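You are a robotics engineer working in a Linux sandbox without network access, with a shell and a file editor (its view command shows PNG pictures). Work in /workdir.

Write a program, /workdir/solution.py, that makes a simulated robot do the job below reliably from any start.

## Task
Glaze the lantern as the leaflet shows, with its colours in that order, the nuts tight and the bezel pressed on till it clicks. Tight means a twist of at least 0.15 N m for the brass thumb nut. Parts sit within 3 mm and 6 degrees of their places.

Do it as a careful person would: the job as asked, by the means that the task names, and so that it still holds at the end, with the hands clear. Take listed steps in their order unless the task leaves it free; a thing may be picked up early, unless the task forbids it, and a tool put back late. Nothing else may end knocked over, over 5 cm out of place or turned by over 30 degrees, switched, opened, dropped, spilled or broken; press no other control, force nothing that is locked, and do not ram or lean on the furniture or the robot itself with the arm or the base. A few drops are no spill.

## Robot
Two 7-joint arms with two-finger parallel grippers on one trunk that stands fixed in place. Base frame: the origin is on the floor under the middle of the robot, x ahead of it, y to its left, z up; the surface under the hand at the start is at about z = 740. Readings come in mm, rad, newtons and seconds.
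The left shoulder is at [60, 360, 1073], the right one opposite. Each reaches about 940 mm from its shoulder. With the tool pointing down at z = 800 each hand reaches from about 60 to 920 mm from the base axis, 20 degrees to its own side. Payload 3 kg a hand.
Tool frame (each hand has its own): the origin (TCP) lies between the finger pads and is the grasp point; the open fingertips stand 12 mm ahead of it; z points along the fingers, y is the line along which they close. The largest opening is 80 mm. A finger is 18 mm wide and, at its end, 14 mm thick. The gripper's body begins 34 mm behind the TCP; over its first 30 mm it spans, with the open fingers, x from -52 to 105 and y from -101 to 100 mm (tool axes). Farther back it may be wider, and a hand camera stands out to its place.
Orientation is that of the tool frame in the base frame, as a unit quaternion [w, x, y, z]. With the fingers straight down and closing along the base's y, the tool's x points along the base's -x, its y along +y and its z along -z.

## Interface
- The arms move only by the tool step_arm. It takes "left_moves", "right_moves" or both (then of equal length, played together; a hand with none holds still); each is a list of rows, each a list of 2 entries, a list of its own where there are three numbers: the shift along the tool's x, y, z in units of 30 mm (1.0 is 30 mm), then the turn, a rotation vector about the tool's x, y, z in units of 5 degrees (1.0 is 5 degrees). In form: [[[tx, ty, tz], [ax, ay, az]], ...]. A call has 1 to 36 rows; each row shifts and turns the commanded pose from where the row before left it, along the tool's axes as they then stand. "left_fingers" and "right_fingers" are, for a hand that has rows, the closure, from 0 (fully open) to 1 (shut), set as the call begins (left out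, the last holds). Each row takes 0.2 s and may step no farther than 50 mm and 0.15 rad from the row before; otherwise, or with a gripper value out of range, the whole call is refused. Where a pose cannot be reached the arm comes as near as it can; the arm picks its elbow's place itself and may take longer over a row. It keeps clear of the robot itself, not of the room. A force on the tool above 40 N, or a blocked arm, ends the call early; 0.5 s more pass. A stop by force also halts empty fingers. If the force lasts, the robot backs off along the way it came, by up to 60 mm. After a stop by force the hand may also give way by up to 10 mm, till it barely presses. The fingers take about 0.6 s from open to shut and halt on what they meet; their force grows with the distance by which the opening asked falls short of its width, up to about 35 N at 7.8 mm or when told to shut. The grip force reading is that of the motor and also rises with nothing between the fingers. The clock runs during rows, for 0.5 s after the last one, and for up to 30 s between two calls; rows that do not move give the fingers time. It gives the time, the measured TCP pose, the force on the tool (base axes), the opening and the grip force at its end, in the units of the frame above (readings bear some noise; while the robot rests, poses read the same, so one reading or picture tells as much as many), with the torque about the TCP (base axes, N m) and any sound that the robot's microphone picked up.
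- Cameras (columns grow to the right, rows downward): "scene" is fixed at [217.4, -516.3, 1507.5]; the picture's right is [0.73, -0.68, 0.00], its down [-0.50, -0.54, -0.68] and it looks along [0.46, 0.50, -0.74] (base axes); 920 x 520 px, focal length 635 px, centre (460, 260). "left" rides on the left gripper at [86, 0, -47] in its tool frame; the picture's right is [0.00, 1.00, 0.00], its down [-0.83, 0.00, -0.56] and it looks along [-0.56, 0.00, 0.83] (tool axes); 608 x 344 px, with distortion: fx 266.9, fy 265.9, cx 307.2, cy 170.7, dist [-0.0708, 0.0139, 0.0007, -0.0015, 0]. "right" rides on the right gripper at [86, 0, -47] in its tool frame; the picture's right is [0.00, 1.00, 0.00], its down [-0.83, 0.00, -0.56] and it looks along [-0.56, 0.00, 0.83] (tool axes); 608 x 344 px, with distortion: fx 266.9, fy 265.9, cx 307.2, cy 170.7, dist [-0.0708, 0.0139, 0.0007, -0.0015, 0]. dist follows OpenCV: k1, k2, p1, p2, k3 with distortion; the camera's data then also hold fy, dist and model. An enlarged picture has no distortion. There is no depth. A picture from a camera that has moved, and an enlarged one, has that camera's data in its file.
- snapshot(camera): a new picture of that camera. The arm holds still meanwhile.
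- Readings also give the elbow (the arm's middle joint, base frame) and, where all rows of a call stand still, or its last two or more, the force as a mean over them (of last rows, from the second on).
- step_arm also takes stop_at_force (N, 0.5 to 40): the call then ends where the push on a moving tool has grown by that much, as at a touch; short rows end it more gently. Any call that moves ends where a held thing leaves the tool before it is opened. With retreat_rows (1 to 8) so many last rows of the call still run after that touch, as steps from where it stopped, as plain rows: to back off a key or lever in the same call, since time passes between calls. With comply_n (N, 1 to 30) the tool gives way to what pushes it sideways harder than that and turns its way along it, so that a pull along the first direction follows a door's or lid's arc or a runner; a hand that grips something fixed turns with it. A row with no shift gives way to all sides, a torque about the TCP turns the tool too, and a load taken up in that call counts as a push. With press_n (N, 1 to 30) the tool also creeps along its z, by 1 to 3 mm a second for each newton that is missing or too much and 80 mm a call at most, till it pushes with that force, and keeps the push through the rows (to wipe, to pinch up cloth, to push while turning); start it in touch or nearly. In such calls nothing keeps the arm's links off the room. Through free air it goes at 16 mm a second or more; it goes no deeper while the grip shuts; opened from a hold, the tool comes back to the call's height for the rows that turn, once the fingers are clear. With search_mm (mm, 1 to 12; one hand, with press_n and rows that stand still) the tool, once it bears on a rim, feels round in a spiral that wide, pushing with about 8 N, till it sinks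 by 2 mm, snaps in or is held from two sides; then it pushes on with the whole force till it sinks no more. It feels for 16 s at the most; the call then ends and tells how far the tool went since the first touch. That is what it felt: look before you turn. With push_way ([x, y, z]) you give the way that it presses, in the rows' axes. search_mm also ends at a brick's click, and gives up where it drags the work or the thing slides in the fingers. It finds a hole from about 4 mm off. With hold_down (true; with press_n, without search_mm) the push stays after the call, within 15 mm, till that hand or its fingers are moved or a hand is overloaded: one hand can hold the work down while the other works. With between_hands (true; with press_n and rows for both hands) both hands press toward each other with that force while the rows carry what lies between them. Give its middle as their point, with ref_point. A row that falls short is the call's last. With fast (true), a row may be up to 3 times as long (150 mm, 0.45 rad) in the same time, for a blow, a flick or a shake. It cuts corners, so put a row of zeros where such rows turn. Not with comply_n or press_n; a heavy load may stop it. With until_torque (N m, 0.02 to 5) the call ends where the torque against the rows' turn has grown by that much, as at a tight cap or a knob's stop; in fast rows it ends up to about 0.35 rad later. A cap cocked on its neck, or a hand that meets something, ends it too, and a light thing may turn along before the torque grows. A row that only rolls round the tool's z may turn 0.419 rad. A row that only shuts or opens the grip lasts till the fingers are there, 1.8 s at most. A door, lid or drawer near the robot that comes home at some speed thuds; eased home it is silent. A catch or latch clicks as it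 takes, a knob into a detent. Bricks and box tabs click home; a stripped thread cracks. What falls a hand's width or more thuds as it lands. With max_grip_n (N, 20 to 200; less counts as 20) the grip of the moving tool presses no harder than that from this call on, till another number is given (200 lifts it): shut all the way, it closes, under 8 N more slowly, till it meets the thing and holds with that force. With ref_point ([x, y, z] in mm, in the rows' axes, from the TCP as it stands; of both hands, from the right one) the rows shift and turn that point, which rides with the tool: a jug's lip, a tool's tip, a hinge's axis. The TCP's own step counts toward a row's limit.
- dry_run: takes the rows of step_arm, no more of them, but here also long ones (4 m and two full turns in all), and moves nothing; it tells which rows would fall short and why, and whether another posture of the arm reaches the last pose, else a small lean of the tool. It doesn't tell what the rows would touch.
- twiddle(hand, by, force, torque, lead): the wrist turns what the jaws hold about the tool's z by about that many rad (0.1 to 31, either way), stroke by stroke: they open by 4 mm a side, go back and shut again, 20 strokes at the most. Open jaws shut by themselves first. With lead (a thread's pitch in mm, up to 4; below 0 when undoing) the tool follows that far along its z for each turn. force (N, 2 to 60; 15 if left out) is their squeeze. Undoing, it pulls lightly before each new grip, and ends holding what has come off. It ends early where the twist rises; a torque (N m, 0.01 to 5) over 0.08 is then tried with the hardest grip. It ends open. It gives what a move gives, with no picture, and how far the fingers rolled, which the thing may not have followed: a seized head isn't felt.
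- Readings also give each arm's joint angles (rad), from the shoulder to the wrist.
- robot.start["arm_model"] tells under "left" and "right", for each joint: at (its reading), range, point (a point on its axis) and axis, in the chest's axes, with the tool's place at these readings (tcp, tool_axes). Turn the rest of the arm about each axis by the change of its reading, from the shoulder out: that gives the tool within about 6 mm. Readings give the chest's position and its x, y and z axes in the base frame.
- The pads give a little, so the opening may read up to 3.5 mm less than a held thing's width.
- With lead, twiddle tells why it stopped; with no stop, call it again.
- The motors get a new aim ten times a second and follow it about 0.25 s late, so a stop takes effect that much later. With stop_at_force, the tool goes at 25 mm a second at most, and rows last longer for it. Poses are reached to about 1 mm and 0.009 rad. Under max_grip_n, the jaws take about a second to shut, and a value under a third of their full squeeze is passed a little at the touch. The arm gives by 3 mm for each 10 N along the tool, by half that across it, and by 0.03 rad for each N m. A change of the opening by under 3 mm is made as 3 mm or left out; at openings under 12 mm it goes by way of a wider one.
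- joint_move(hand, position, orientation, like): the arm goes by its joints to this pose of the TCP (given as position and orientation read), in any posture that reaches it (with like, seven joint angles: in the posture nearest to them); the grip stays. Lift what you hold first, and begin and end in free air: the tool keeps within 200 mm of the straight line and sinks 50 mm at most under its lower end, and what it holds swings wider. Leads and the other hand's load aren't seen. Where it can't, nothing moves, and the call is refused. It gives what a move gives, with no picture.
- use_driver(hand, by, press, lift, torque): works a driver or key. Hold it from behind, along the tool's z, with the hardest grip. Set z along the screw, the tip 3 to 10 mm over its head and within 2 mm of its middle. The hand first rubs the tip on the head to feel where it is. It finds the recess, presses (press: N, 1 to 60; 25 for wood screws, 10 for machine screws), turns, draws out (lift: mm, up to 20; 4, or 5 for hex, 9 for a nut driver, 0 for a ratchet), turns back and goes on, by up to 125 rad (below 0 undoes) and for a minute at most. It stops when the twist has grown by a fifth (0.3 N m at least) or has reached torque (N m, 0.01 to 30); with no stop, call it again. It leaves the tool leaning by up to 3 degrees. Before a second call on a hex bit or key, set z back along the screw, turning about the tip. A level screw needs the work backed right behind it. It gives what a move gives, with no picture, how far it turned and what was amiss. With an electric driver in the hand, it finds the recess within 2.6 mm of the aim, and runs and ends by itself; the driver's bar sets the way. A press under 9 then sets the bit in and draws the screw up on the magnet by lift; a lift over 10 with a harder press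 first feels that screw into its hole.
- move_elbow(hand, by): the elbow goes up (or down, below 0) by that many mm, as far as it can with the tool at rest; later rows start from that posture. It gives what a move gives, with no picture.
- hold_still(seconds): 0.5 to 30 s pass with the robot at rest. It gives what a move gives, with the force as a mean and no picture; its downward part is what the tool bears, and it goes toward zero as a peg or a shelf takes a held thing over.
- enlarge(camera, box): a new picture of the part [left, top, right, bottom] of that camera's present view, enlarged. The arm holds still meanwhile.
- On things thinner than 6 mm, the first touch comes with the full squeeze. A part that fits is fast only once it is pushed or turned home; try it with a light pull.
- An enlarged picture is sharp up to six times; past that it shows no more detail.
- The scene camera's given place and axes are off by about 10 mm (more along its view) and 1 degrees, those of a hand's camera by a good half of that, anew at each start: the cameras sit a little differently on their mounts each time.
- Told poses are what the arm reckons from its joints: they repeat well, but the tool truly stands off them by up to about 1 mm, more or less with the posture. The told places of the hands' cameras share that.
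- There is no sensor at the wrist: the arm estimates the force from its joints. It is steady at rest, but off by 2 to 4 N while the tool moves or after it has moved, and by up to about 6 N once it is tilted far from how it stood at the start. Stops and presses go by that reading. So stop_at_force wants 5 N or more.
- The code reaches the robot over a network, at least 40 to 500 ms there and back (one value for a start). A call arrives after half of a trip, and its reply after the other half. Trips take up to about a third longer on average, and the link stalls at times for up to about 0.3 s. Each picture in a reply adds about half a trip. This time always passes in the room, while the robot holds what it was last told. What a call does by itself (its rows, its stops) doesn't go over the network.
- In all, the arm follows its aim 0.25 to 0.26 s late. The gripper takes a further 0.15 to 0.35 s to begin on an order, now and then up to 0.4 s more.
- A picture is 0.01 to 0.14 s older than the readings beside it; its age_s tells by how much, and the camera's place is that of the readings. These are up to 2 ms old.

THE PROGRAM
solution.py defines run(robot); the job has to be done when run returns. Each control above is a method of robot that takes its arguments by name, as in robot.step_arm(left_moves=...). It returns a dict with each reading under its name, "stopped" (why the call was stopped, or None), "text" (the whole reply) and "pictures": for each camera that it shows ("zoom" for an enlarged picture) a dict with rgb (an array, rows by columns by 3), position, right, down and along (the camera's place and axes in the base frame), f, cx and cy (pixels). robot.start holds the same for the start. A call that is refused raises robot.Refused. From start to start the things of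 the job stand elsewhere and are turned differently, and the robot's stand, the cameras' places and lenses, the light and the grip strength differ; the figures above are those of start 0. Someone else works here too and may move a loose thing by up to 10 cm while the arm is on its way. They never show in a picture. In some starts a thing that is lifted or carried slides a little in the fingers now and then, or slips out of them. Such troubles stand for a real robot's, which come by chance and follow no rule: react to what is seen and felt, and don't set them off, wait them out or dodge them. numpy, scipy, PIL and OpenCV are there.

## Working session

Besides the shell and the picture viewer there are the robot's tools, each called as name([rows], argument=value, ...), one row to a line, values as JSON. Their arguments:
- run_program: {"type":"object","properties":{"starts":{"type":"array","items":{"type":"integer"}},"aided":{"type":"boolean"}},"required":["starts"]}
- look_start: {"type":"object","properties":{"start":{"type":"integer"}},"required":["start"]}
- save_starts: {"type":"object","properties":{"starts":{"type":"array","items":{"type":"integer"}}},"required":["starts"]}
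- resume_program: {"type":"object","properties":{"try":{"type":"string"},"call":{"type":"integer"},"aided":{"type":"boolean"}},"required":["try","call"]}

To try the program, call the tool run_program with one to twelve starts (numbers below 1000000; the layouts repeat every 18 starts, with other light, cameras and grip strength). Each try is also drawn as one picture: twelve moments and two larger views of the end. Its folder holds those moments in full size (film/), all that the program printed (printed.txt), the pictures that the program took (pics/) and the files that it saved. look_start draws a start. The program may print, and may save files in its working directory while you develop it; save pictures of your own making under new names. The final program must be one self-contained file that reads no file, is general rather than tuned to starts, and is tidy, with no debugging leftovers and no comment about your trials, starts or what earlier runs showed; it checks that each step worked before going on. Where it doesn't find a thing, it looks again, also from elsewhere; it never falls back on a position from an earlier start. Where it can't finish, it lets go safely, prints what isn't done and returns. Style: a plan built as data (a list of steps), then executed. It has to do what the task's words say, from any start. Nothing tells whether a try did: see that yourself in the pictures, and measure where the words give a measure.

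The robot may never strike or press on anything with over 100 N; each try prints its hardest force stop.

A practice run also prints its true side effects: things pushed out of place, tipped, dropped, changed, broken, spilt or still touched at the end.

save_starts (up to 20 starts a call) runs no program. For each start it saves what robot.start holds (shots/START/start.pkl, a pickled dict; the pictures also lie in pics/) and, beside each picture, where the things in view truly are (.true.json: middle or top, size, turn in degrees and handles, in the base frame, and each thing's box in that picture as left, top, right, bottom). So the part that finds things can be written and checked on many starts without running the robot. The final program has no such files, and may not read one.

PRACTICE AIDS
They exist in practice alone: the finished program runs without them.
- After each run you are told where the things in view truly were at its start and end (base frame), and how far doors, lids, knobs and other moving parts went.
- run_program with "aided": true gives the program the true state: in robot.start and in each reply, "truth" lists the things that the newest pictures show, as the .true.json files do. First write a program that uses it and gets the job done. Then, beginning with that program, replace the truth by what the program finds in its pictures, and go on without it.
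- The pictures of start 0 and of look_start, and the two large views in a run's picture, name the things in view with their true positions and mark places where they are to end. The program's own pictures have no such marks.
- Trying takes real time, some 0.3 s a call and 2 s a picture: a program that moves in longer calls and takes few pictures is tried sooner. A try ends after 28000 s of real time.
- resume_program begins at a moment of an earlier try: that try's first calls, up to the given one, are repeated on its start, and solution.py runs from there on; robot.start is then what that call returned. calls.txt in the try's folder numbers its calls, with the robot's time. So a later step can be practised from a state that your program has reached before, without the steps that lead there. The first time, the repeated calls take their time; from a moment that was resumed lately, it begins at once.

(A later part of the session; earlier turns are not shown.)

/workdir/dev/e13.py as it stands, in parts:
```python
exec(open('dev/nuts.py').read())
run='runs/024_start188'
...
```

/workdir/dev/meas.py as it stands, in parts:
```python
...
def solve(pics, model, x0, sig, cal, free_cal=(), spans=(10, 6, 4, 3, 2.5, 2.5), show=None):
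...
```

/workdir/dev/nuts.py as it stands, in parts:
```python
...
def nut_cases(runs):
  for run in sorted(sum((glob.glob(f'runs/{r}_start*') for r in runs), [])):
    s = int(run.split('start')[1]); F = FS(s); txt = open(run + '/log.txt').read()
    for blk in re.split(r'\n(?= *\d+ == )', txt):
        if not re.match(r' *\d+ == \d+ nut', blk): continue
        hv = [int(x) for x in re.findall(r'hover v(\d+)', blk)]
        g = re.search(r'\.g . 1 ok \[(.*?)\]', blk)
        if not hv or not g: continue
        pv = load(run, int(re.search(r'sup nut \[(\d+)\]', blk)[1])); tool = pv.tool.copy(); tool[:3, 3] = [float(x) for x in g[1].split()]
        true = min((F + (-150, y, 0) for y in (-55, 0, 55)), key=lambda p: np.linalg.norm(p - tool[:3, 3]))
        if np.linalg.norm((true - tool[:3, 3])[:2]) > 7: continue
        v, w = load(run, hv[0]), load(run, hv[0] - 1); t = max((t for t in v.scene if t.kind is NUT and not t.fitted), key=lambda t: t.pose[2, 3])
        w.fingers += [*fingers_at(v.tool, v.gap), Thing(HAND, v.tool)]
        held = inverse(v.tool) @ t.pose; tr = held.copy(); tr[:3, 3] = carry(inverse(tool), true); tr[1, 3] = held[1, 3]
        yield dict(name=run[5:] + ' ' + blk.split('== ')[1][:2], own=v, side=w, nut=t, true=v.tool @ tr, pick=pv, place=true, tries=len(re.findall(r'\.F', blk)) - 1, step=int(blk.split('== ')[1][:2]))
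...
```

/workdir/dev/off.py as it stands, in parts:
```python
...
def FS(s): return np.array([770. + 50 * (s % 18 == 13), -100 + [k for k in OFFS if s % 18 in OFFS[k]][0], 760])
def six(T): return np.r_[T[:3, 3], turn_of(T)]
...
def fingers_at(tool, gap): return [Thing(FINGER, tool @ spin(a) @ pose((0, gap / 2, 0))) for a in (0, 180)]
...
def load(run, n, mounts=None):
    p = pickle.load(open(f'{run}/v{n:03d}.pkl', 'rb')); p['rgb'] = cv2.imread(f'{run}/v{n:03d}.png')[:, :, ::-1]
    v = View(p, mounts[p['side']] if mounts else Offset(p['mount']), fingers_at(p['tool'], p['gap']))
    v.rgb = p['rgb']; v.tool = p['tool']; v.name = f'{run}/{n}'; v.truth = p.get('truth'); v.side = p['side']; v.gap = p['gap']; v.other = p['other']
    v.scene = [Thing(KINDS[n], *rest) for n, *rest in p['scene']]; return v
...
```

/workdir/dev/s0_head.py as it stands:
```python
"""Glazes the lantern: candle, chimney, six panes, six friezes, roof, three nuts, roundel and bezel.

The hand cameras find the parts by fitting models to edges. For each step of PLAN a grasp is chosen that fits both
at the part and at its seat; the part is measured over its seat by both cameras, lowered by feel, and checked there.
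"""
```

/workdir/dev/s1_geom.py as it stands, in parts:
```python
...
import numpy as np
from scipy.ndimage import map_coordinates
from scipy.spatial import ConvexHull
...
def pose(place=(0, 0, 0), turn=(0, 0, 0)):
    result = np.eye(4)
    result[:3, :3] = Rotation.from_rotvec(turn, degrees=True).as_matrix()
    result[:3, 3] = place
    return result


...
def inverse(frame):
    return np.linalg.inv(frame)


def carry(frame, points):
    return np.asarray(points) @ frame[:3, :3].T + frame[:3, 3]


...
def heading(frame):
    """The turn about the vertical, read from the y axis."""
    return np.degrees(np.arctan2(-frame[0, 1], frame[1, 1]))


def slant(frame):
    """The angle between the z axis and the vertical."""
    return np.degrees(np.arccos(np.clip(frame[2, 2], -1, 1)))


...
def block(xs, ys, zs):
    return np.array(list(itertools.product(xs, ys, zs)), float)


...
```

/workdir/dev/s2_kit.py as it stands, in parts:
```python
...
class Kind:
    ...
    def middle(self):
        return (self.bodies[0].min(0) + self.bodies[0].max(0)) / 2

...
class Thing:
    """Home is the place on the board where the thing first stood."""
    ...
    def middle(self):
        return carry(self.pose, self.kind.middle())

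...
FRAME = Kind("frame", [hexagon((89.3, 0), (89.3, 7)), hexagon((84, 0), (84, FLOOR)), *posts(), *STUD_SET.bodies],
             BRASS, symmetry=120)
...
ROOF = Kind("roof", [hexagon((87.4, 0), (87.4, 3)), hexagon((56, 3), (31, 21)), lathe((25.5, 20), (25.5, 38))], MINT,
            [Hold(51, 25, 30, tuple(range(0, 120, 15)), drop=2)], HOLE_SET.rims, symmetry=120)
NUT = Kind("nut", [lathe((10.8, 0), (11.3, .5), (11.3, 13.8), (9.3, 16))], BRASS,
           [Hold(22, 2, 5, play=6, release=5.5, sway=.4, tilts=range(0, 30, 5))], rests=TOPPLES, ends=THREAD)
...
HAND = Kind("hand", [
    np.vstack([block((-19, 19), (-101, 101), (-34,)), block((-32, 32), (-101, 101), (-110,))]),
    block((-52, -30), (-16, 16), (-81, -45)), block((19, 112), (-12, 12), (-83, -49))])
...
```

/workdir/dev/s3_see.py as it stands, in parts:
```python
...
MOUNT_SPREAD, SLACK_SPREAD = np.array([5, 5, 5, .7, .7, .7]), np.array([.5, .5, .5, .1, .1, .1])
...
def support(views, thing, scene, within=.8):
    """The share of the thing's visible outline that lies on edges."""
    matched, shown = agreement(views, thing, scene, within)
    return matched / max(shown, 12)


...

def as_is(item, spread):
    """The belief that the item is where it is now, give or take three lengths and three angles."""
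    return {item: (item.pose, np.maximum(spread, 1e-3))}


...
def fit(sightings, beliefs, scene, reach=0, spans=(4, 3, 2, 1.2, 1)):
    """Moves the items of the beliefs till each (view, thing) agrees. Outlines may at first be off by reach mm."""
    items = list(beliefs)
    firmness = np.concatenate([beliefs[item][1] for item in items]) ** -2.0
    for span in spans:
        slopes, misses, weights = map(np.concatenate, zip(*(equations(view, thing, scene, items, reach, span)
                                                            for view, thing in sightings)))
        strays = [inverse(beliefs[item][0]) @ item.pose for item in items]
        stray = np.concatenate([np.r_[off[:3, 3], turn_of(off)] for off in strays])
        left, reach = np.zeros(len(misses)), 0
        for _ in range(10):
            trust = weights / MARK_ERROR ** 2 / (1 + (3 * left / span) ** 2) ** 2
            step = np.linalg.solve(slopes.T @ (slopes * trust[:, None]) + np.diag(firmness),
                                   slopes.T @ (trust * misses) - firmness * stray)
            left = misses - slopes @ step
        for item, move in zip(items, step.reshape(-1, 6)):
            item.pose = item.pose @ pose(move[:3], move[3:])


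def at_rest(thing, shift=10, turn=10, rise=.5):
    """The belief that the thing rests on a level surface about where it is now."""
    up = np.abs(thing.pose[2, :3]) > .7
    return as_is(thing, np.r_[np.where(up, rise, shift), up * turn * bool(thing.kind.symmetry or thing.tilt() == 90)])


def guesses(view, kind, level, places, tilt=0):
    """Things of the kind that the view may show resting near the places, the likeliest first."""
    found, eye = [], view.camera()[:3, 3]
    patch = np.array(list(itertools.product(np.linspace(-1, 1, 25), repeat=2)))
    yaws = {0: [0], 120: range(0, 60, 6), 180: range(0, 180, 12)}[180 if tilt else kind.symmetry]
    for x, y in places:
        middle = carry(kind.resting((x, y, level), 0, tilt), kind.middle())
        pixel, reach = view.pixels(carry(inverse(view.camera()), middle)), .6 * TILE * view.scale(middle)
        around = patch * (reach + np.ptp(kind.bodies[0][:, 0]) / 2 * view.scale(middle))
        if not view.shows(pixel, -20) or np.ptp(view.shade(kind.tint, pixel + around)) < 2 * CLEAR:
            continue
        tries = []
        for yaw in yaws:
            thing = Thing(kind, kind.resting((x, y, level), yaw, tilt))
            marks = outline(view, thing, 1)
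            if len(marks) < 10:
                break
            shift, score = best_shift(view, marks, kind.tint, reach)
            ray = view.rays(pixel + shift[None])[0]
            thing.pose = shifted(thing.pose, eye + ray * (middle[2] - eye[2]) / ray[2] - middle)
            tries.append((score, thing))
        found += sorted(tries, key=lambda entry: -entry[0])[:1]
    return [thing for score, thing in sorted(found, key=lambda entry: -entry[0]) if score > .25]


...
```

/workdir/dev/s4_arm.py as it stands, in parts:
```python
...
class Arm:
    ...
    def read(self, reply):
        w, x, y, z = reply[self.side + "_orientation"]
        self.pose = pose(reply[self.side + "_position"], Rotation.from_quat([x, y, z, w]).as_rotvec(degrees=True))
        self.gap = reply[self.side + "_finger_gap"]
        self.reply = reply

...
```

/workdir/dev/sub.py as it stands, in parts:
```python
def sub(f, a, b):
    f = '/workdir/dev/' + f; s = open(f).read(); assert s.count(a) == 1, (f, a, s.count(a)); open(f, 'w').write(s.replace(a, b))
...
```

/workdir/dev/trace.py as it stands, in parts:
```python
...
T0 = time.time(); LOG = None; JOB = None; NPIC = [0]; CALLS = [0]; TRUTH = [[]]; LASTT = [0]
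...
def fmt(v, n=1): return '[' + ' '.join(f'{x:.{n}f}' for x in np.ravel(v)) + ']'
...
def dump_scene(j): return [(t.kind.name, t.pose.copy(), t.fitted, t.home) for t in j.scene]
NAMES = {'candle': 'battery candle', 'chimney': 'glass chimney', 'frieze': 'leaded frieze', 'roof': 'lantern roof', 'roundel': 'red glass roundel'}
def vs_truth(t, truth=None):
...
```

View /tmp/a.png

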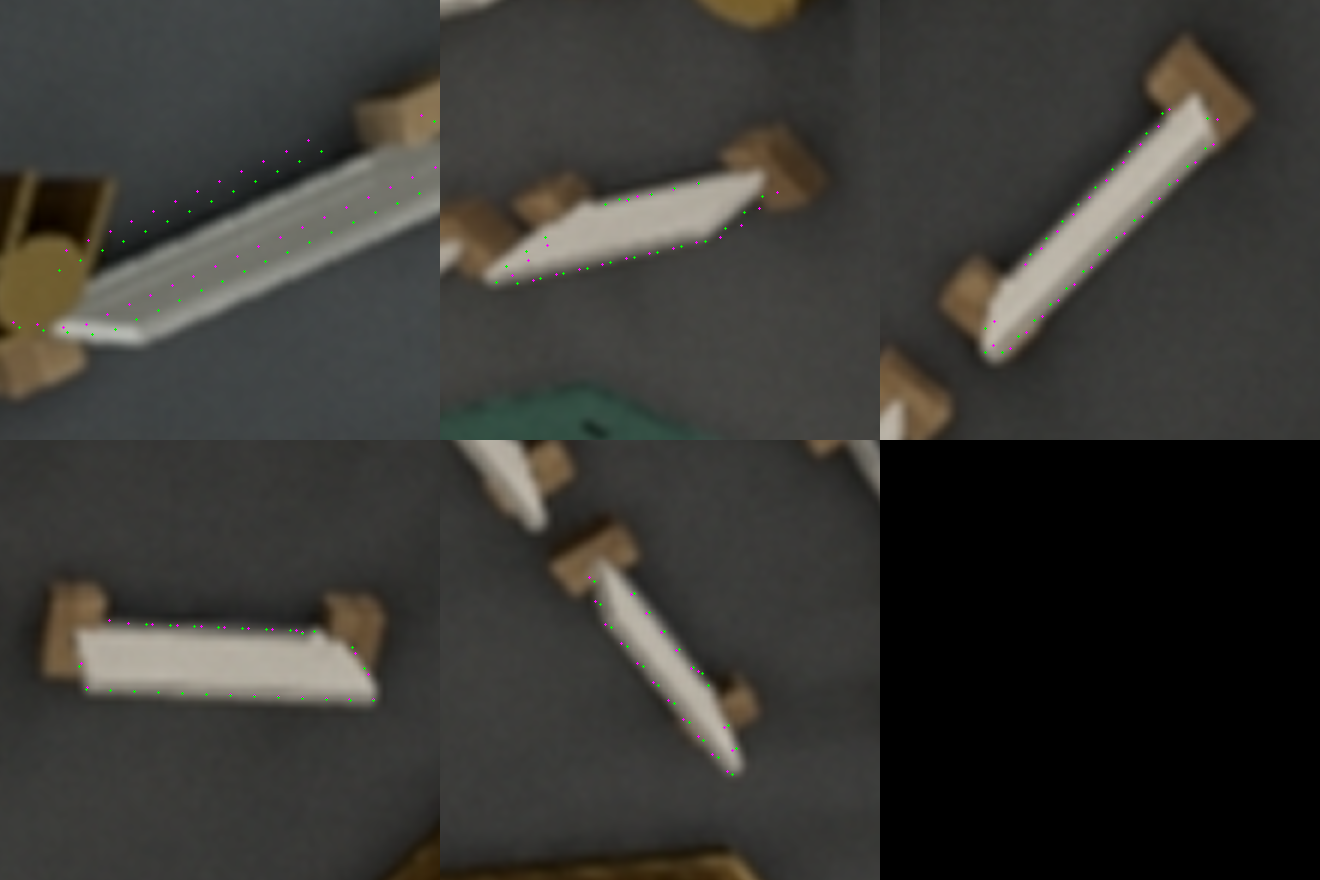

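```bash
cd /workdir; cat > dev/st7.py <<'E'
import re,glob,sys,numpy as np
for f in sorted(sum((glob.glob(f'runs/{r}_start*/log.txt') for r in sys.argv[1:]),[])):
    txt=open(f).read()
    for blk in txt.split(' == ')[1:]:
        h=blk.split('\n')[0]
        hov=re.findall(r'hover v(\d+) sup (\S+) d \[([^]]*)\] base d \[[^]]*\] at \[[^]]*\](?: true-est \[([^]]*)\](?: tilt (\d+))?)?',blk)
        if not hov: continue
        n,s,d,te,tl=hov[0]; d=np.array(d.split(),float); te=np.array((te or '0 0 0').split(),float)
        if int(tl or 0)>=3 or d[2]<-3.5 or np.abs(te).max()>3.5 or np.abs(d[3:5]).max()>3:
            print(f[5:-8],re.sub(r' cost.* w',' w',h.split(' drop')[0]),'v'+n,s,d,te,tl,'tries',len(re.findall(r'\.F',blk))-1)
E
python3 dev/st7.py 019 020 021 022 023 024
```

```text
019_start31 2 roof -0 right w51 tilt 5 v40 0.50 [-0.6  0.  -5.  -0.  -0.5  3.6] [ 0.5 -0.6 -0.5]  tries 1
020_start112 2 orange pane 180 left w3 tilt 10 v30 0.75 [-0.1  1.2 -3.7  0.7 -0.2 -0.3] [-0.6 -1.8 -0.5] 1 tries 1
020_start112 5 orange pane -0 right w3 tilt 20 v49 0.52 [ 0.8 -4.2 -9.5 -0.2 -0.  -0.1] [-0.8  0.8 -1.2] 1 tries 1
020_start112 8 frieze -0 right w3 tilt 35 v84 0.60 [ 0.5 -1.4 -5.5 -1.6  0.1  0.1] [-0.9  1.2 -1.4] 5 tries 2
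020_start115 19 bezel -0 left w59 tilt 20 v135 0.29 [-0.9 -0.7 -2.1 -3.1 -0.1 -0.1] [0. 0. 0.]  tries 3
020_start121 5 orange pane -0 right w60 tilt 20 v55 0.67 [ 0.1  1.3 -4.4  0.5 -0.7  1.3] [ 0.3 -0.7 -0.6] 1 tries 1
020_start121 6 green pane 60 left w3 tilt 20 v60 0.60 [-0.2 -2.3 -7.7 -1.2  0.9  0.9] [ 1.5  0.7 -1.3] 1 tries 1
020_start121 11 frieze 120 right w3 tilt 0 v85 0.75 [-0.4 -0.3  3.5  0.2 -0.3 -0.6] [ 0.5  0.2 -3.9]  tries 9
020_start124 5 orange pane -0 right w3 tilt 5 v45 0.68 [-1.2 -0.9 -6.  -3.2 -0.  -0. ] [ 1.9 -0.9 -0.2] 4 tries 1
020_start125 4 blue pane -60 right w3 tilt 5 v42 0.69 [ 1.4 -0.2 -5.5 -0.5 -0.2  0.1] [-0.5  1.5  0.2] 1 tries 1
020_start125 11 frieze 120 right w3 tilt 0 v79 0.65 [ 1.6  0.2 -3.6 -0.6  0.2 -0.1] [-0.2  2.2  0.1]  tries 1
020_start139 11 frieze 120 right w3 tilt 0 v89 0.64 [-0.7  0.1 -4.2 -0.3 -0.   0. ] [ 1.5  0.1 -0.9] 1 tries 1
021_start146 0 candle -0 right w36 tilt 30 v27 0.65 [ 2.8  0.7 -3.6 -0.8 -1.2  0.2] [ 0.9 -1.2 -0.7] 1 tries 1
021_start147 0 candle -0 right w36 tilt 30 v27 0.73 [ 1.1  1.5 -4.2 -0.1 -0.2 -0.2] [ 0.6 -0.5 -0.5]  tries 1
023_start164 1 roundel -0 right w45 tilt -25 v29 0.69 [-0.6  0.   0.1 -4.1 -0.1  0. ] [ 0.4 -0.8  1.1] 4 tries 1
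024_start182 4 blue pane -60 right w3 tilt 0 v47 0.68 [-0.4  0.1 -5.   0.  -0.5 -0.1] [ 1.2 -0.1 -0.3]  tries 1
024_start191 5 orange pane -0 right w3 tilt 30 v45 0.61 [-0.9 -0.8 -5.  -0.8 -0.2  0.8] [1.6 0.8 0.2] 1 tries 1
024_start191 6 green pane 60 left w3 tilt 15 v50 0.60 [ 1.1  2.2 -1.7  2.6 -0.  -0.2] [-0.9  2.7 -0.6] 3 tries 1
024_start191 12 frieze -120 right w3 tilt 0 v90 0.70 [-0.6 -1.3 -9.2  5.  -0.6  0.3] [-0.2  1.2 -1.7] 7 tries 1
024_start193 3 green pane -120 right w3 tilt 0 v45 0.21 [-0.5  1.3 -8.5 -0.9  0.7  0.2] [-1.3  1.8  0.4] 9 tries 9
024_start201 2 orange pane 180 right w3 tilt 5 v30 0.55 [-1.1  1.1 -4.6 -0.  -0.4  0.5] [ 0.8 -1.  -0.1]  tries 1
```

```bash
cd /workdir; cat dev/p1.py; cat dev/sub.py; python3 - <<'E'
exec(open('dev/sub.py').read())
sub('s0_head.py','from scipy.ndimage','from scipy.linalg import block_diag\nfrom scipy.ndimage') if 'from scipy.ndimage' in open('dev/s0_head.py').read() else sub('s1_geom.py','from scipy.ndimage','from scipy.linalg import block_diag\nfrom scipy.ndimage')
sub('s3_see.py','''def as_is(item, spread):
    """The belief that the item is where it is now, give or take three lengths and three angles."""
    return {item: (item.pose, np.maximum(spread, 1e-3))}
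''','''def as_is(item, spread, about=np.eye(4)):
    """The belief that the item is where it is now, give or take three lengths and three angles about a frame in it."""
    axes, swing = about[:3, :3].T, np.radians(np.cross(about[:3, 3], np.eye(3)))
    strain = np.block([[axes, axes @ swing], [0 * axes, axes]]) / np.maximum(spread, 1e-3)[:, None]
    return {item: (item.pose, strain.T @ strain)}
''')
sub('s3_see.py','firmness = np.concatenate([beliefs[item][1] for item in items]) ** -2.0','firmness = block_diag(*(beliefs[item][1] for item in items))')
sub('s3_see.py','''np.linalg.solve(slopes.T @ (slopes * trust[:, None]) + np.diag(firmness),
                                   slopes.T @ (trust * misses) - firmness * stray)''','''np.linalg.solve(slopes.T @ (slopes * trust[:, None]) + firmness,
                                   slopes.T @ (trust * misses) - firmness @ stray)''')
E
python3 - <<'E'
exec(open('/workdir/dev/off.py').read())
# check the sign of swing: a turn about the frame's origin must cost nothing in the three lengths
ab=pose((3,-12,56),(0,0,70)); t=Thing(NUT,pose()); F=as_is(t,(1,1,1,1e6,1e6,1e6),ab)[t][1]
m=ab@pose(turn=(.3,1,-.5))@inverse(ab); s=six(m); print(s, s@F@s)
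E
```

```text
import pickle, time, sys
for f in 's1_geom s2_kit s3_see s4_arm s5_grasp layout'.split(): exec(open(f'dev/{f}.py').read())
class Rob: start = pickle.load(open('shots/0/start.pkl', 'rb'))
arms = [Arm(Rob, s) for s in ('left', 'right')]
for off in eval(sys.argv[1]):
    F = np.array([770 + off[0], -100 + off[1], 760.]); T = nominal(F); print('=====', off); t0 = time.time()
    for kind, seat, entry in eval(sys.argv[2]):
        b = best_transfer(arms, [t for t in T if t.kind is kind and not t.fitted], pose(F) @ seat, entry, T)
        if not b: print(kind.name, 'NONE'); t = [t for t in T if t.kind is kind and not t.fitted][0]; t.pose = pose(F) @ seat; t.fitted = True; continue
        pk = b.pick_pose(); st = pose(F) @ seat @ spin(b.placing.turn); pl = st @ b.grasp
        tilt = np.degrees(np.arctan2(-b.grasp[2, 0], -b.grasp[2, 2]))
        if b.cost > float(sys.argv[3]): print(f'{kind.name[:7]:7s} {heading(seat):4.0f} {b.arm.side[0]} c{b.cost:3.0f} w{b.hold.width:2.0f} tilt {tilt:3.0f} from {(b.thing.pose[:2,3]-F[:2]).round()} yaw {heading(pk):4.0f}->{heading(pl):4.0f} str {b.arm.stretch(pk):.0f} {b.arm.stretch(pl):.0f} drop {b.placing.lift:.1f} stroke {b.placing.stroke} g {b.grasp[:3,3].round()}')
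        b.thing.pose = st; b.thing.fitted = True
    print('time', round(time.time() - t0))
def sub(f, a, b):
    f = '/workdir/dev/' + f; s = open(f).read(); assert s.count(a) == 1, (f, a, s.count(a)); open(f, 'w').write(s.replace(a, b))
def between(f, a, b, new):
    f = '/workdir/dev/' + f; s = open(f).read(); i = s.index(a); j = s.index(b, i + 1) if b else len(s); open(f, 'w').write(s[:i] + new + s[j:])
[-0.5092955  -0.79075972 -0.1341053  -0.83708658  0.62392793 -0.5       ] 9.211536381293522e-05
```

```bash
cd /workdir; cat dev/layout.py; python3 - <<'E'
exec(open('dev/sub.py').read())
sub('s3_see.py','''def guesses(view, kind''','''def measure(views, thing, base, belief, starts, scene):
    """Fits the base, then the thing from the best of the starts, then both together."""
    beliefs = at_rest(base, 1.5, .5, .7) | as_is(views[-1].slack, 2 * SLACK_SPREAD)
    fit([(view, base) for view in views], beliefs, scene, 0, (4, 3, 2))
    tries = []
    for thing.pose, reach in itertools.product(starts, (0, 12)):
        fit([(view, thing) for view in views], belief, scene, reach, (4, 3, 2))
        tries.append((support(views, thing, scene, 1.2), thing.pose))
    thing.pose = max(tries, key=lambda entry: entry[0])[1]
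    fit([(view, each) for view in views for each in (thing, base)], beliefs | belief, scene, 0, (2, 1.2, 1))


def guesses(view, kind''')
E
cat > dev/hov.py <<'E'
exec(open('dev/nuts.py').read())
NAMES = {'candle': 'battery candle', 'chimney': 'glass chimney', 'frieze': 'leaded frieze', 'roof': 'lantern roof', 'roundel': 'red glass roundel'}
def hover_cases(runs, kinds, every=False):
  for run in sorted(sum((glob.glob(f'runs/{r}' + ('' if 'start' in r else '_start*')) for r in runs), [])):
    s = int(run.split('start')[1]); txt = open(run + '/log.txt').read()
    for blk in re.split(r'\n(?= *\d+ == )', txt):
        m = re.match(r' *\d+ == (\d+) (?:\w+ )?(pane|frieze|candle|chimney|roof|roundel|bezel|nut) (\S+) .* w(\d+)', blk)
        if not m or m[2] not in kinds: continue
        hv = [int(x) for x in re.findall(r'hover v(\d+)', blk)]
        for n in hv if every else hv[:1]:
            v, w = load(run, n), load(run, n - 1)
            t = min((t for t in v.scene if t.kind.name.endswith(m[2]) and not t.fitted), key=lambda t: np.linalg.norm(t.middle() - v.tool[:3, 3]))
            w.fingers += [*fingers_at(v.tool, v.gap), Thing(HAND, v.tool)]
            base = v.scene[0] if m[2] not in ('roundel', 'bezel') else next(x for x in v.scene if x.kind is ROOF)
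            nm = NAMES.get(t.kind.name, t.kind.name.replace(' ', ' lantern ')); c = [x for x in (v.truth or []) + (w.truth or []) if x['name'] == nm]
            tr = min(c, key=lambda x: np.linalg.norm(x['centre'] - t.middle())) if c else None
            yield dict(name=f'{run[5:]} {m[1]} {m[2]} w{m[4]} v{n}', own=v, side=w, thing=t, base=base, truth=tr, angle=float(m[3]), start=s, width=int(m[4]), tries=len(re.findall(r'\.F', blk)) - 1)
def mid(t): return carry(t.pose, [0, 0, {'candle': 45, 'chimney': 47.3, 'frieze': 15, 'roof': 19, 'roundel': 2.1}.get(t.kind.name, t.kind.middle()[2])])
def grip_frame(c):
    g = inverse(c['thing'].pose) @ c['own'].tool
    return pose(carry(g, (0, 0, 5)), (0, 0, heading(g)))
def run_variant(c, var):
    t, b, v, w = c['thing'], c['base'], c['own'], c['side']; keep = t.pose, b.pose; w.slack.pose = pose()
    if var is None: bel, starts = as_is(t, (2.5, 2.5, 5, 3, 3, 1.5) if t.kind is not NUT else (2.5, 2.5, 5, .4, .4, 1.5)), [t.pose]
    else:
        g = grip_frame(c); bel = as_is(t, var[0], g); starts = [t.pose @ g @ pose((0, 0, dz), (0, a, 0)) @ inverse(g) for dz, a in var[1]]
    measure([v, w], t, b, bel, starts, v.scene); out = t.pose, b.pose, support([v, w], t, v.scene); t.pose, b.pose = keep
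    return out
E
cat > dev/e14.py <<'E'
exec(open('dev/hov.py').read())
VARS = [None, ((2.5, 1.5, 5, 2, 8, 1.5), [(0, 0)]), ((2.5, 1.5, 5, 2, 8, 1.5), [(0, 0), (-8, 9), (-8, -9)]), ((2.5, 1.5, 6, 1.5, 5, 1.5), [(0, 0), (-8, 9), (-8, -9)])]
rows = []; t0 = time.time()
for c in hover_cases(sys.argv[1].split(','), sys.argv[2].split(',')):
    if not c['truth']: continue
    a = np.radians(c['angle']); R = np.array([[-np.sin(a), np.cos(a), 0], [np.cos(a), np.sin(a), 0], [0, 0, 1]]); row = []
    for var in VARS:
        T, B, s = run_variant(c, var); Ft = FS(c['start']) if c['start'] % 18 != 13 else B[:3, 3]
        e = R @ (c['truth']['centre'] - mid(Thing(c['thing'].kind, T)) - (Ft - B[:3, 3]) * (c['base'].kind is FRAME))
        row.append([*e, slant(T), s])
    row = np.array(row); rows.append((c['name'], c['truth']['tilt'], c['tries'], row))
    if np.ptp(row[:, :4], axis=0).max() > 1.5 or c['tries'] > 1: print(c['name'], 'tilt', c['truth']['tilt'], 'tries', c['tries'], *[fmt(r[:4]) + f'{r[4]:.2f}' for r in row], flush=True)
A = np.array([r[3] for r in rows]); tl = np.array([r[1] for r in rows]); print(len(A), time.time() - t0)
for i in range(len(VARS)): print(i, 'rms', np.sqrt((A[:, i, :3] ** 2).mean(0)).round(2), 'tilt err', np.sqrt(((A[:, i, 3] - tl) ** 2).mean()).round(2), 'sup', A[:, i, 4].mean().round(3))
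E
export OMP_NUM_THREADS=1 OPENBLAS_NUM_THREADS=1; (timeout 570 python3 dev/e14.py 024 pane > /tmp/o1 2>&1 &  timeout 570 python3 dev/e14.py 024 frieze > /tmp/o2 2>&1; wait); cat /tmp/o1 /tmp/o2
```

```text
def nominal(F):
    T = [Thing(FRAME, pose(F), True), Thing(SURROUNDINGS, pose(F), True)]
    P = dict(b=BLUE_PANE, o=ORANGE_PANE, g=GREEN_PANE)
    for x, cols in ((-165, 'bog'), (-100, 'gbo')):
        for y, c in zip((125, 215, 305), cols):
            T += [Thing(P[c], pose(F + [x, y, 0])), Thing(FRIEZE, pose(F + [x, -y, 0])), Thing(HOLDER, pose(F + [x, y, 0])), Thing(HOLDER, pose(F + [x, -y, 0]))]
    for y in (-55, 0, 55): T.append(Thing(NUT, pose(F + [-150, y, 0])))
    for n, p in ((CANDLE, (-20, 300, 0)), (CHIMNEY, (72, 280, 0)), (ROUNDEL, (-20, 200, 18)), (BEZEL, (72, 175, 0)), (ROOF, (28, -245, 0))):
        T.append(Thing(n, pose(F + p)))
    return T
def face(a, z): return pose(polar(FACE_RING, a, z), (0, 0, a))
def steps(first=180, fr=None):
    A = [(first + 60 * i) % 360 for i in range(6)]
    return [(CANDLE, pose((0, 0, FLOOR)), 9), (CHIMNEY, pose((0, 0, FLOOR)), 91)] + \
  [(c, face(a, FLOOR), 102) for c, a in zip([ORANGE_PANE, GREEN_PANE, BLUE_PANE] * 2, A)] + \
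  [(FRIEZE, face(a, PANE_TOP), 32) for a in fr or A] + [(ROOF, pose((0, 0, POST_TOP)), 10.5)] + \
  [(NUT, pose(polar(70, a, ROOF_TOP)), 7.5) for a in STUDS] + [(ROUNDEL, pose((0, 0, POST_TOP + 35.3)), 3), (BEZEL, pose((0, 0, POST_TOP + 22.3)), 16)]
024_start193 3 pane w3 v45 tilt 9 tries 9 [-2.0 -0.9 0.4 1.3]0.21 [0.6 -0.7 -0.9 8.6]0.52 [0.6 -0.7 -0.9 8.5]0.54 [0.5 -0.7 -0.8 8.2]0.52
68 237.41997265815735
0 rms [0.55 0.62 0.82] tilt err 1.02 sup 0.609
1 rms [0.48 0.6  0.82] tilt err 0.38 sup 0.613
2 rms [0.45 0.58 0.82] tilt err 0.39 sup 0.608
3 rms [0.45 0.58 0.82] tilt err 0.38 sup 0.615
024_start188 8 frieze w3 v67 tilt 0 tries 6 [0.5 1.2 -1.1 0.8]0.50 [0.7 0.9 -1.1 0.7]0.51 [0.6 1.0 -1.1 0.9]0.52 [0.6 1.0 -1.3 1.0]0.44
024_start199 12 frieze w3 v84 tilt 0 tries 5 [0.2 -1.4 0.1 0.6]0.76 [0.1 -1.3 -0.0 1.1]0.69 [0.1 -1.3 -0.0 1.1]0.69 [0.2 -1.2 0.1 0.7]0.78
024_start201 10 frieze w3 v72 tilt 0 tries 1 [0.7 0.7 -0.6 0.8]0.59 [0.7 0.6 -0.5 0.6]0.58 [0.8 0.5 -2.0 0.5]0.68 [0.8 0.5 -2.1 0.4]0.68
024_start215 13 frieze w3 v89 tilt 0 tries 1 [-0.1 0.1 -1.4 1.4]0.59 [-0.2 0.1 -1.4 2.0]0.53 [-0.2 0.1 -1.4 2.0]0.53 [-0.4 0.1 -0.3 0.0]0.66
66 255.01361346244812
0 rms [0.54 0.63 0.77] tilt err 0.73 sup 0.64
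1 rms [0.55 0.56 0.76] tilt err 0.72 sup 0.645
2 rms [0.56 0.57 0.89] tilt err 0.79 sup 0.643
3 rms [0.55 0.59 0.82] tilt err 0.67 sup 0.643
```

```bash
cd /workdir; cat > dev/e15.py <<'E'
exec(open('dev/hov.py').read())
S = (2.5, 1.5, 6, 1.5, 6, 1.5)
VARS = [(S, [(0, 0)]), (S, [(0, 0), (-8, 9), (-8, -9)]), (S, [(0, 0), (-8, 0), (-8, 12), (-8, -12)])]
rng = np.random.default_rng(1); bad = np.zeros(len(VARS)); n = 0; t0 = time.time()
for c in hover_cases(sys.argv[1].split(','), sys.argv[2].split(',')):
    if time.time() - t0 > 500: break
    t = c['thing']; T0, B, s0 = run_variant(c, VARS[0]); t.pose = T0; g = grip_frame(c)
    dz, a, dx = rng.uniform(4, 13), rng.uniform(-16, 16), rng.normal(0, 1.5)
    t.pose = T0 @ g @ inverse(pose((dx, 0, -dz), (0, a, 0))) @ inverse(g)
    c['own'].tool = t.pose @ inverse(T0) @ c['own'].tool; out = []
    for i, var in enumerate(VARS):
        T, B, s = run_variant(c, var); e = six(inverse(T0) @ T); wrong = np.hypot(*e[:2]) > 1.5 or abs(e[2]) > 3 or (t.kind.symmetry and np.linalg.norm(e[3:5]) > 3); bad[i] += wrong; out.append((wrong, e, s))
    n += 1
    if any(o[0] for o in out): print(c['name'], f'dz {dz:.0f} a {a:.0f} s0 {s0:.2f}', *[fmt(e[:5], 0) + f'{s:.2f}' if w else 'ok' for w, e, s in out], flush=True)
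print(n, bad)
E
export OMP_NUM_THREADS=1 OPENBLAS_NUM_THREADS=1; (timeout 570 python3 dev/e15.py 024 pane > /tmp/o1 2>&1 &  timeout 570 python3 dev/e15.py 024 frieze > /tmp/o2 2>&1; wait); cat /tmp/o1 /tmp/o2
```

```text
024_start180 2 pane w3 v44 dz 9 a 14 s0 0.52 [0 2 -0 1 -0]0.45 [0 2 -0 1 -0]0.45 ok
68 [1. 1. 0.]
024_start180 8 frieze w3 v74 dz 9 a 14 s0 0.57 ok [0 1 2 5 0]0.46 ok
024_start185 11 frieze w3 v85 dz 9 a 8 s0 0.63 ok ok [-0 0 2 3 -0]0.72
024_start191 9 frieze w3 v69 dz 10 a 13 s0 0.63 [0 3 5 11 -0]0.61 ok ok
024_start196 13 frieze w3 v97 dz 9 a -10 s0 0.55 [0 -1 4 -8 -1]0.51 [0 -1 2 -4 -0]0.47 [0 -2 3 -7 -1]0.48
024_start199 9 frieze w3 v65 dz 6 a 8 s0 0.69 [-0 1 2 6 -0]0.57 ok ok
024_start201 11 frieze w3 v79 dz 9 a 13 s0 0.54 [-0 0 2 5 -0]0.60 [-0 0 2 5 -0]0.60 [-0 0 2 5 -0]0.60
024_start201 12 frieze w3 v86 dz 9 a -14 s0 0.65 [0 -1 8 -9 1]0.35 ok ok
024_start208 13 frieze w3 v89 dz 8 a 15 s0 0.73 [-0 1 2 3 0]0.69 ok ok
024_start215 8 frieze w3 v62 dz 8 a -9 s0 0.64 [0 -1 2 -4 -0]0.65 [0 -1 2 -4 -0]0.65 [0 -1 2 -4 -0]0.65
66 [7. 4. 4.]
```

```bash
cd /workdir; cat > dev/e16.py <<'E'
exec(open('dev/hov.py').read())
def V(s): return ((2.5, 1.5, 6, s / 3, s, 1.5), [(0, 0), (-8, 1.5 * s), (-8, -1.5 * s)])
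VARS = [None, V(3), V(6)]
for kind in sys.argv[2].split(','):
  rows = []; t0 = time.time()
  for c in hover_cases(sys.argv[1].split(','), [kind]):
    row = []
    for var in VARS:
        T, B, s = run_variant(c, var); Ft = FS(c['start']) if c['start'] % 18 != 13 else B[:3, 3]
        e = (c['truth']['centre'] - mid(Thing(c['thing'].kind, T)) - (Ft - B[:3, 3]) * (c['base'].kind is FRAME)) if c['truth'] else (T - c['thing'].pose)[:3, 3]
        row.append([*e, slant(T), s])
    tl = c['truth']['tilt'] if c['truth'] else 0
    row = np.array(row); rows.append((c['name'], tl, c['tries'], row))
    if np.ptp(row[:, :4], axis=0).max() > 1.5 or c['tries'] > 1: print(c['name'], 'tilt', tl, 'tries', c['tries'], *[fmt(r[:4]) + f'{r[4]:.2f}' for r in row], flush=True)
  A = np.array([r[3] for r in rows]); tl = np.array([r[1] for r in rows]); print(kind, len(A), time.time() - t0)
  for i in range(len(VARS)): print(i, 'rms', np.sqrt((A[:, i, :3] ** 2).mean(0)).round(2), 'tilt err', np.sqrt(((A[:, i, 3] - tl) ** 2).mean()).round(2), 'sup', A[:, i, 4].mean().round(3))
E
export OMP_NUM_THREADS=1 OPENBLAS_NUM_THREADS=1; (timeout 570 python3 dev/e16.py 020,024 candle,chimney,roundel > /tmp/o1 2>&1 &  timeout 570 python3 dev/e16.py 020,024 roof,bezel > /tmp/o2 2>&1; wait); cat /tmp/o1 /tmp/o2
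```

```text
candle 24 95.56364059448242
0 rms [0.44 0.47 0.66] tilt err 0.53 sup 0.625
1 rms [0.41 0.44 0.64] tilt err 0.44 sup 0.618
2 rms [0.41 0.46 0.63] tilt err 0.45 sup 0.629
020_start139 1 chimney w51 v35 tilt 1 tries 1 [1.0 1.0 -1.0 2.4]0.24 [0.3 0.0 -1.3 0.7]0.27 [0.3 0.4 -0.8 1.0]0.26
024_start185 1 chimney w51 v25 tilt 1 tries 2 [-0.3 0.6 -1.8 0.5]0.45 [-0.3 0.6 -1.8 0.5]0.47 [-0.4 0.6 -1.8 0.5]0.49
024_start193 1 chimney w51 v35 tilt 1 tries 1 [-0.6 -1.8 -1.0 0.3]0.39 [-2.1 1.2 -0.7 6.8]0.38 [-0.7 -1.7 -1.0 0.4]0.39
024_start199 1 chimney w51 v25 tilt 1 tries 1 [0.8 -0.7 -1.6 0.6]0.43 [0.8 -0.7 -1.6 0.6]0.43 [-0.3 1.3 -0.9 4.4]0.35
chimney 24 77.80894613265991
0 rms [0.66 0.59 1.  ] tilt err 0.59 sup 0.422
1 rms [0.75 0.52 1.  ] tilt err 1.27 sup 0.417
2 rms [0.63 0.59 0.95] tilt err 0.84 sup 0.424
roundel 17 33.28729605674744
0 rms [0.87 1.22 0.33] tilt err 0.33 sup 0.714
1 rms [0.84 1.22 0.33] tilt err 0.34 sup 0.724
2 rms [0.88 1.19 0.33] tilt err 0.35 sup 0.721
roof 20 91.001460313797
0 rms [0.53 0.85 0.39] tilt err 0.34 sup 0.517
1 rms [0.53 0.87 0.38] tilt err 0.35 sup 0.511
2 rms [0.53 0.84 0.4 ] tilt err 0.35 sup 0.513
020_start112 19 bezel w59 v159 tilt 0 tries 3 [-0.1 0.7 -0.4 0.9]0.38 [-0.1 0.7 -0.4 0.8]0.38 [-0.2 0.6 -0.4 0.9]0.38
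020_start115 19 bezel w59 v135 tilt 0 tries 3 [-1.1 -0.1 -2.0 3.2]0.32 [-1.2 0.0 -1.1 2.0]0.33 [-1.2 -0.2 -2.1 3.2]0.28
020_start118 19 bezel w59 v137 tilt 0 tries 2 [-0.0 -0.3 -0.9 1.9]0.34 [-0.4 -0.0 -0.6 2.2]0.33 [-0.2 -0.2 -0.8 2.0]0.34
020_start119 19 bezel w59 v145 tilt 0 tries 3 [2.1 3.1 -3.0 2.3]0.37 [1.6 2.5 -2.9 2.2]0.36 [1.2 2.1 -2.8 2.4]0.37
020_start122 19 bezel w59 v133 tilt 0 tries 2 [1.1 0.1 -0.2 0.5]0.44 [1.1 -0.3 -0.1 0.3]0.40 [1.0 -0.1 -0.0 0.5]0.38
020_start123 19 bezel w59 v115 tilt 0 tries 3 [0.9 0.6 -1.0 0.9]0.57 [0.9 0.7 -1.0 0.9]0.57 [0.9 0.6 -1.0 0.8]0.59
020_start139 19 bezel w59 v133 tilt 0 tries 2 [0.3 1.0 0.6 0.4]0.45 [0.2 1.0 0.6 0.4]0.48 [0.3 1.0 0.6 0.4]0.47
024_start182 19 bezel w59 v132 tilt 0 tries 2 [0.4 1.0 -0.6 0.9]0.50 [0.2 1.0 -0.6 0.9]0.48 [0.2 1.0 -0.6 0.9]0.51
024_start185 19 bezel w59 v153 tilt 0 tries 2 [0.2 -0.1 -1.3 2.0]0.38 [0.1 -0.0 -1.3 1.9]0.35 [0.2 -0.0 -1.3 1.9]0.34
024_start188 19 bezel w59 v150 tilt 0 tries 2 [-0.7 0.8 -0.9 1.2]0.33 [-0.9 0.1 -0.7 1.5]0.36 [-0.6 0.5 -0.8 1.4]0.31
024_start191 19 bezel w59 v137 tilt 0 tries 2 [-0.7 0.5 -0.0 2.5]0.36 [-0.8 0.4 -0.4 1.9]0.38 [-0.6 0.6 -0.3 2.1]0.36
024_start196 19 bezel w59 v153 tilt 0 tries 2 [-1.4 0.4 -0.9 0.6]0.51 [-1.4 0.4 -0.9 0.5]0.50 [-1.5 0.4 -1.0 0.6]0.53
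024_start199 19 bezel w59 v141 tilt 0 tries 2 [0.6 -0.1 -0.4 0.8]0.47 [0.7 -0.0 -0.4 0.5]0.43 [0.6 -0.1 -0.4 0.8]0.44
024_start201 19 bezel w59 v149 tilt 0 tries 2 [1.0 0.3 -1.7 0.4]0.50 [1.0 0.3 -1.7 0.3]0.48 [0.9 0.4 -1.7 0.4]0.48
024_start208 19 bezel w59 v121 tilt 0 tries 2 [-1.9 -0.3 -0.7 1.8]0.59 [-1.8 -0.3 -0.6 1.6]0.53 [-1.7 -0.2 -0.8 2.0]0.55
024_start210 19 bezel w59 v129 tilt 0 tries 2 [0.8 -1.3 -1.0 1.1]0.34 [0.4 -1.1 -0.9 1.1]0.38 [0.7 -1.3 -1.0 1.2]0.38
024_start215 19 bezel w59 v138 tilt 0 tries 3 [-1.0 0.3 -1.6 2.0]0.33 [1.2 1.4 -2.5 1.7]0.38 [1.0 1.8 -2.3 1.5]0.32
bezel 17 37.58214211463928
0 rms [1.01 0.95 1.24] tilt err 1.58 sup 0.421
1 rms [0.96 0.88 1.23] tilt err 1.39 sup 0.419
2 rms [0.9  0.88 1.28] tilt err 1.55 sup 0.414
```

```bash
cd /workdir; cat > dev/e17.py <<'E'
exec(open('dev/hov.py').read())
VARS = [None, ((2.5, 1.5, 6, .2, .6, 1.5), [(0, 0)]), ((1.5, 1, 2, .2, .6, 1.5), [(0, 0)]), ((1, .7, 1.5, .2, .6, 1.5), [(0, 0)])]
rows = []
for c in nut_cases(sys.argv[1].split(',')):
    c['thing'], c['base'] = c['nut'], c['own'].scene[0]; g = grip_frame(c); R = (c['nut'].pose @ g)[:3, :3]
    row = [[*(c['nut'].pose - c['true'])[:3, 3] @ R, 0]]
    for var in VARS:
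        T, B, s = run_variant(c, var); row.append([*(T - c['true'])[:3, 3] @ R, s])
    row = np.array(row); rows.append(row)
    if np.abs(row[1:, :2]).max() > 1.6 or c['tries'] > 1: print(c['name'], 'tries', c['tries'], *[fmt(r[:3]) + f'{r[3]:.2f}' for r in row], flush=True)
A = np.array(rows); print(len(A))
for i in range(A.shape[1]): print(i, 'mean', A[:, i].mean(0).round(2), 'sd', A[:, i].std(0).round(2))
E
export OMP_NUM_THREADS=1 OPENBLAS_NUM_THREADS=1; (timeout 570 python3 dev/e17.py 020 > /tmp/o1 2>&1 &  timeout 570 python3 dev/e17.py 024 > /tmp/o2 2>&1; wait); cat /tmp/o1 /tmp/o2
```

```text
020_start110 15 tries 1 [-0.4 0.0 2.1]0.00 [0.1 1.6 1.5]0.47 [0.1 1.3 1.5]0.61 [0.2 0.7 1.5]0.47 [-0.4 0.3 1.7]0.35
020_start112 16 tries 6 [-0.7 0.0 1.7]0.00 [0.1 1.3 1.3]0.66 [-0.0 1.3 1.4]0.63 [-0.1 1.2 1.4]0.61 [-0.4 0.8 1.6]0.51
020_start115 15 tries 1 [1.3 0.0 0.4]0.00 [1.5 1.6 0.4]0.29 [2.4 1.1 0.1]0.44 [1.6 0.7 0.4]0.36 [1.6 0.2 0.3]0.20
020_start115 16 tries 7 [0.4 -0.0 0.7]0.00 [0.1 -1.6 0.0]0.72 [0.2 -1.6 -0.0]0.57 [0.2 -1.5 0.0]0.74 [0.1 -1.4 0.1]0.65
020_start115 17 tries 2 [1.7 -0.0 -0.2]0.00 [1.0 0.8 0.6]0.56 [1.1 0.8 0.6]0.52 [1.3 0.6 0.6]0.52 [1.4 0.6 0.5]0.57
020_start118 15 tries 1 [3.2 0.0 0.3]0.00 [2.0 0.7 0.1]0.69 [2.1 0.6 0.1]0.61 [2.4 0.7 -0.2]0.72 [2.4 0.5 -0.1]0.60
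020_start118 17 tries 1 [2.6 -0.0 -0.0]0.00 [2.7 0.1 0.3]0.78 [2.7 -0.0 0.4]0.70 [2.7 0.2 0.4]0.80 [2.7 0.2 0.4]0.69
020_start119 16 tries 6 [-0.1 0.0 1.1]0.00 [0.8 -0.6 1.2]0.59 [0.8 -0.6 1.2]0.63 [0.8 -0.5 1.1]0.67 [0.7 -0.5 1.2]0.67
020_start119 17 tries 8 [1.1 -0.0 1.1]0.00 [2.0 -1.0 0.6]0.53 [2.1 -1.0 0.6]0.53 [1.9 -0.9 0.8]0.61 [1.8 -0.8 0.8]0.71
020_start122 15 tries 1 [1.7 0.0 0.3]0.00 [2.2 -0.8 -0.6]0.51 [2.1 -0.7 -0.6]0.52 [2.1 -0.2 -0.6]0.55 [1.9 -0.3 -0.5]0.54
020_start122 16 tries 2 [-0.3 -0.0 -0.5]0.00 [0.7 1.2 0.5]0.83 [0.4 1.2 0.6]0.73 [0.4 1.2 0.6]0.80 [0.3 1.1 0.7]0.62
020_start139 15 tries 1 [0.3 -0.0 0.5]0.00 [0.1 2.0 1.0]0.59 [0.1 1.8 1.0]0.56 [0.1 1.4 1.0]0.54 [-0.1 0.9 1.0]0.47
020_start139 16 tries 2 [0.5 -0.0 0.3]0.00 [-0.5 0.9 1.1]0.67 [-0.1 0.4 1.0]0.59 [0.4 0.3 0.9]0.77 [0.4 0.4 0.9]0.65
24
0 mean [ 0.61 -0.    0.69  0.  ] sd [1.03 0.   0.75 0.  ]
1 mean [0.67 0.36 0.82 0.62] sd [0.89 0.96 0.61 0.12]
2 mean [0.73 0.27 0.8  0.62] sd [0.93 0.89 0.61 0.1 ]
3 mean [0.74 0.23 0.78 0.63] sd [0.89 0.75 0.6  0.11]
4 mean [0.65 0.14 0.82 0.58] sd [0.93 0.62 0.61 0.13]
024_start180 16 tries 9 [-1.1 0.0 1.2]0.00 [-1.0 0.4 2.2]0.59 [-0.9 0.4 2.2]0.61 [-0.9 0.4 2.2]0.59 [-0.9 0.4 2.2]0.59
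024_start185 17 tries 8 [0.1 0.0 1.3]0.00 [0.5 0.6 1.4]0.66 [0.5 0.6 1.4]0.66 [0.6 0.5 1.4]0.64 [0.7 0.4 1.4]0.62
024_start188 16 tries 3 [0.1 -0.0 1.6]0.00 [-1.2 0.6 1.5]0.67 [-1.2 0.6 1.5]0.74 [-1.1 0.6 1.4]0.72 [-0.9 0.5 1.4]0.64
024_start191 16 tries 1 [3.6 0.0 -0.3]0.00 [1.8 -2.4 0.7]0.83 [1.8 -2.5 0.7]0.83 [2.3 -2.4 0.4]0.76 [3.4 -0.3 -0.0]0.36
024_start191 17 tries 2 [1.6 0.0 -0.3]0.00 [0.6 0.4 0.7]0.69 [0.7 0.4 0.6]0.75 [0.7 0.4 0.6]0.64 [1.0 0.4 0.4]0.75
024_start196 15 tries 4 [1.7 -0.0 0.3]0.00 [0.1 1.1 1.0]0.73 [0.1 1.1 1.0]0.78 [0.3 1.0 0.9]0.70 [0.5 0.9 0.8]0.64
024_start196 16 tries 2 [-1.2 -0.0 0.6]0.00 [-1.0 0.5 1.2]0.76 [-1.1 0.5 1.3]0.74 [-1.0 0.5 1.2]0.76 [-1.0 0.3 1.3]0.64
024_start199 15 tries 1 [0.4 0.0 1.3]0.00 [0.8 1.8 0.3]0.49 [0.7 1.5 0.4]0.49 [0.5 1.3 0.4]0.42 [0.4 0.4 0.4]0.49
024_start199 16 tries 3 [-1.3 0.0 0.9]0.00 [0.5 1.2 2.2]0.61 [0.4 1.2 2.3]0.64 [0.4 1.2 2.3]0.61 [-0.0 1.0 2.5]0.50
024_start201 15 tries 1 [0.2 0.0 1.5]0.00 [0.1 1.7 0.9]0.57 [-0.0 1.6 0.9]0.51 [0.5 1.1 0.7]0.43 [0.5 0.4 0.7]0.37
024_start201 16 tries 6 [-1.3 -0.0 2.0]0.00 [-0.6 -0.4 -1.9]0.58 [-1.0 -0.3 -1.8]0.60 [-1.1 -0.1 -1.7]0.60 [-1.3 -0.2 -1.7]0.60
024_start208 17 tries 1 [0.7 0.0 0.2]0.00 [1.8 1.0 1.7]0.54 [1.9 1.0 1.7]0.51 [1.9 0.9 1.7]0.54 [1.7 0.7 1.7]0.47
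024_start210 16 tries 1 [1.9 0.0 1.6]0.00 [1.7 -1.4 0.4]0.68 [1.8 -1.4 0.4]0.69 [1.7 -1.3 0.4]0.67 [1.7 -1.2 0.4]0.76
024_start215 15 tries 1 [0.2 0.0 1.6]0.00 [1.9 -0.6 -0.3]0.49 [0.3 0.9 -0.3]0.32 [-0.0 -0.2 0.2]0.42 [0.1 0.0 0.1]0.42
024_start215 16 tries 6 [-2.5 -0.0 0.8]0.00 [-2.1 2.2 0.6]0.64 [-2.0 2.1 0.6]0.73 [-2.1 2.1 0.6]0.75 [-2.8 0.7 1.0]0.51
30
0 mean [0.29 0.   0.82 0.  ] sd [1.23 0.   0.63 0.  ]
1 mean [0.28 0.57 0.8  0.61] sd [0.98 0.94 0.78 0.09]
2 mean [0.23 0.59 0.8  0.62] sd [0.97 0.9  0.77 0.11]
3 mean [0.25 0.47 0.79 0.61] sd [0.98 0.83 0.72 0.1 ]
4 mean [0.26 0.36 0.78 0.57] sd [1.11 0.5  0.74 0.11]
```

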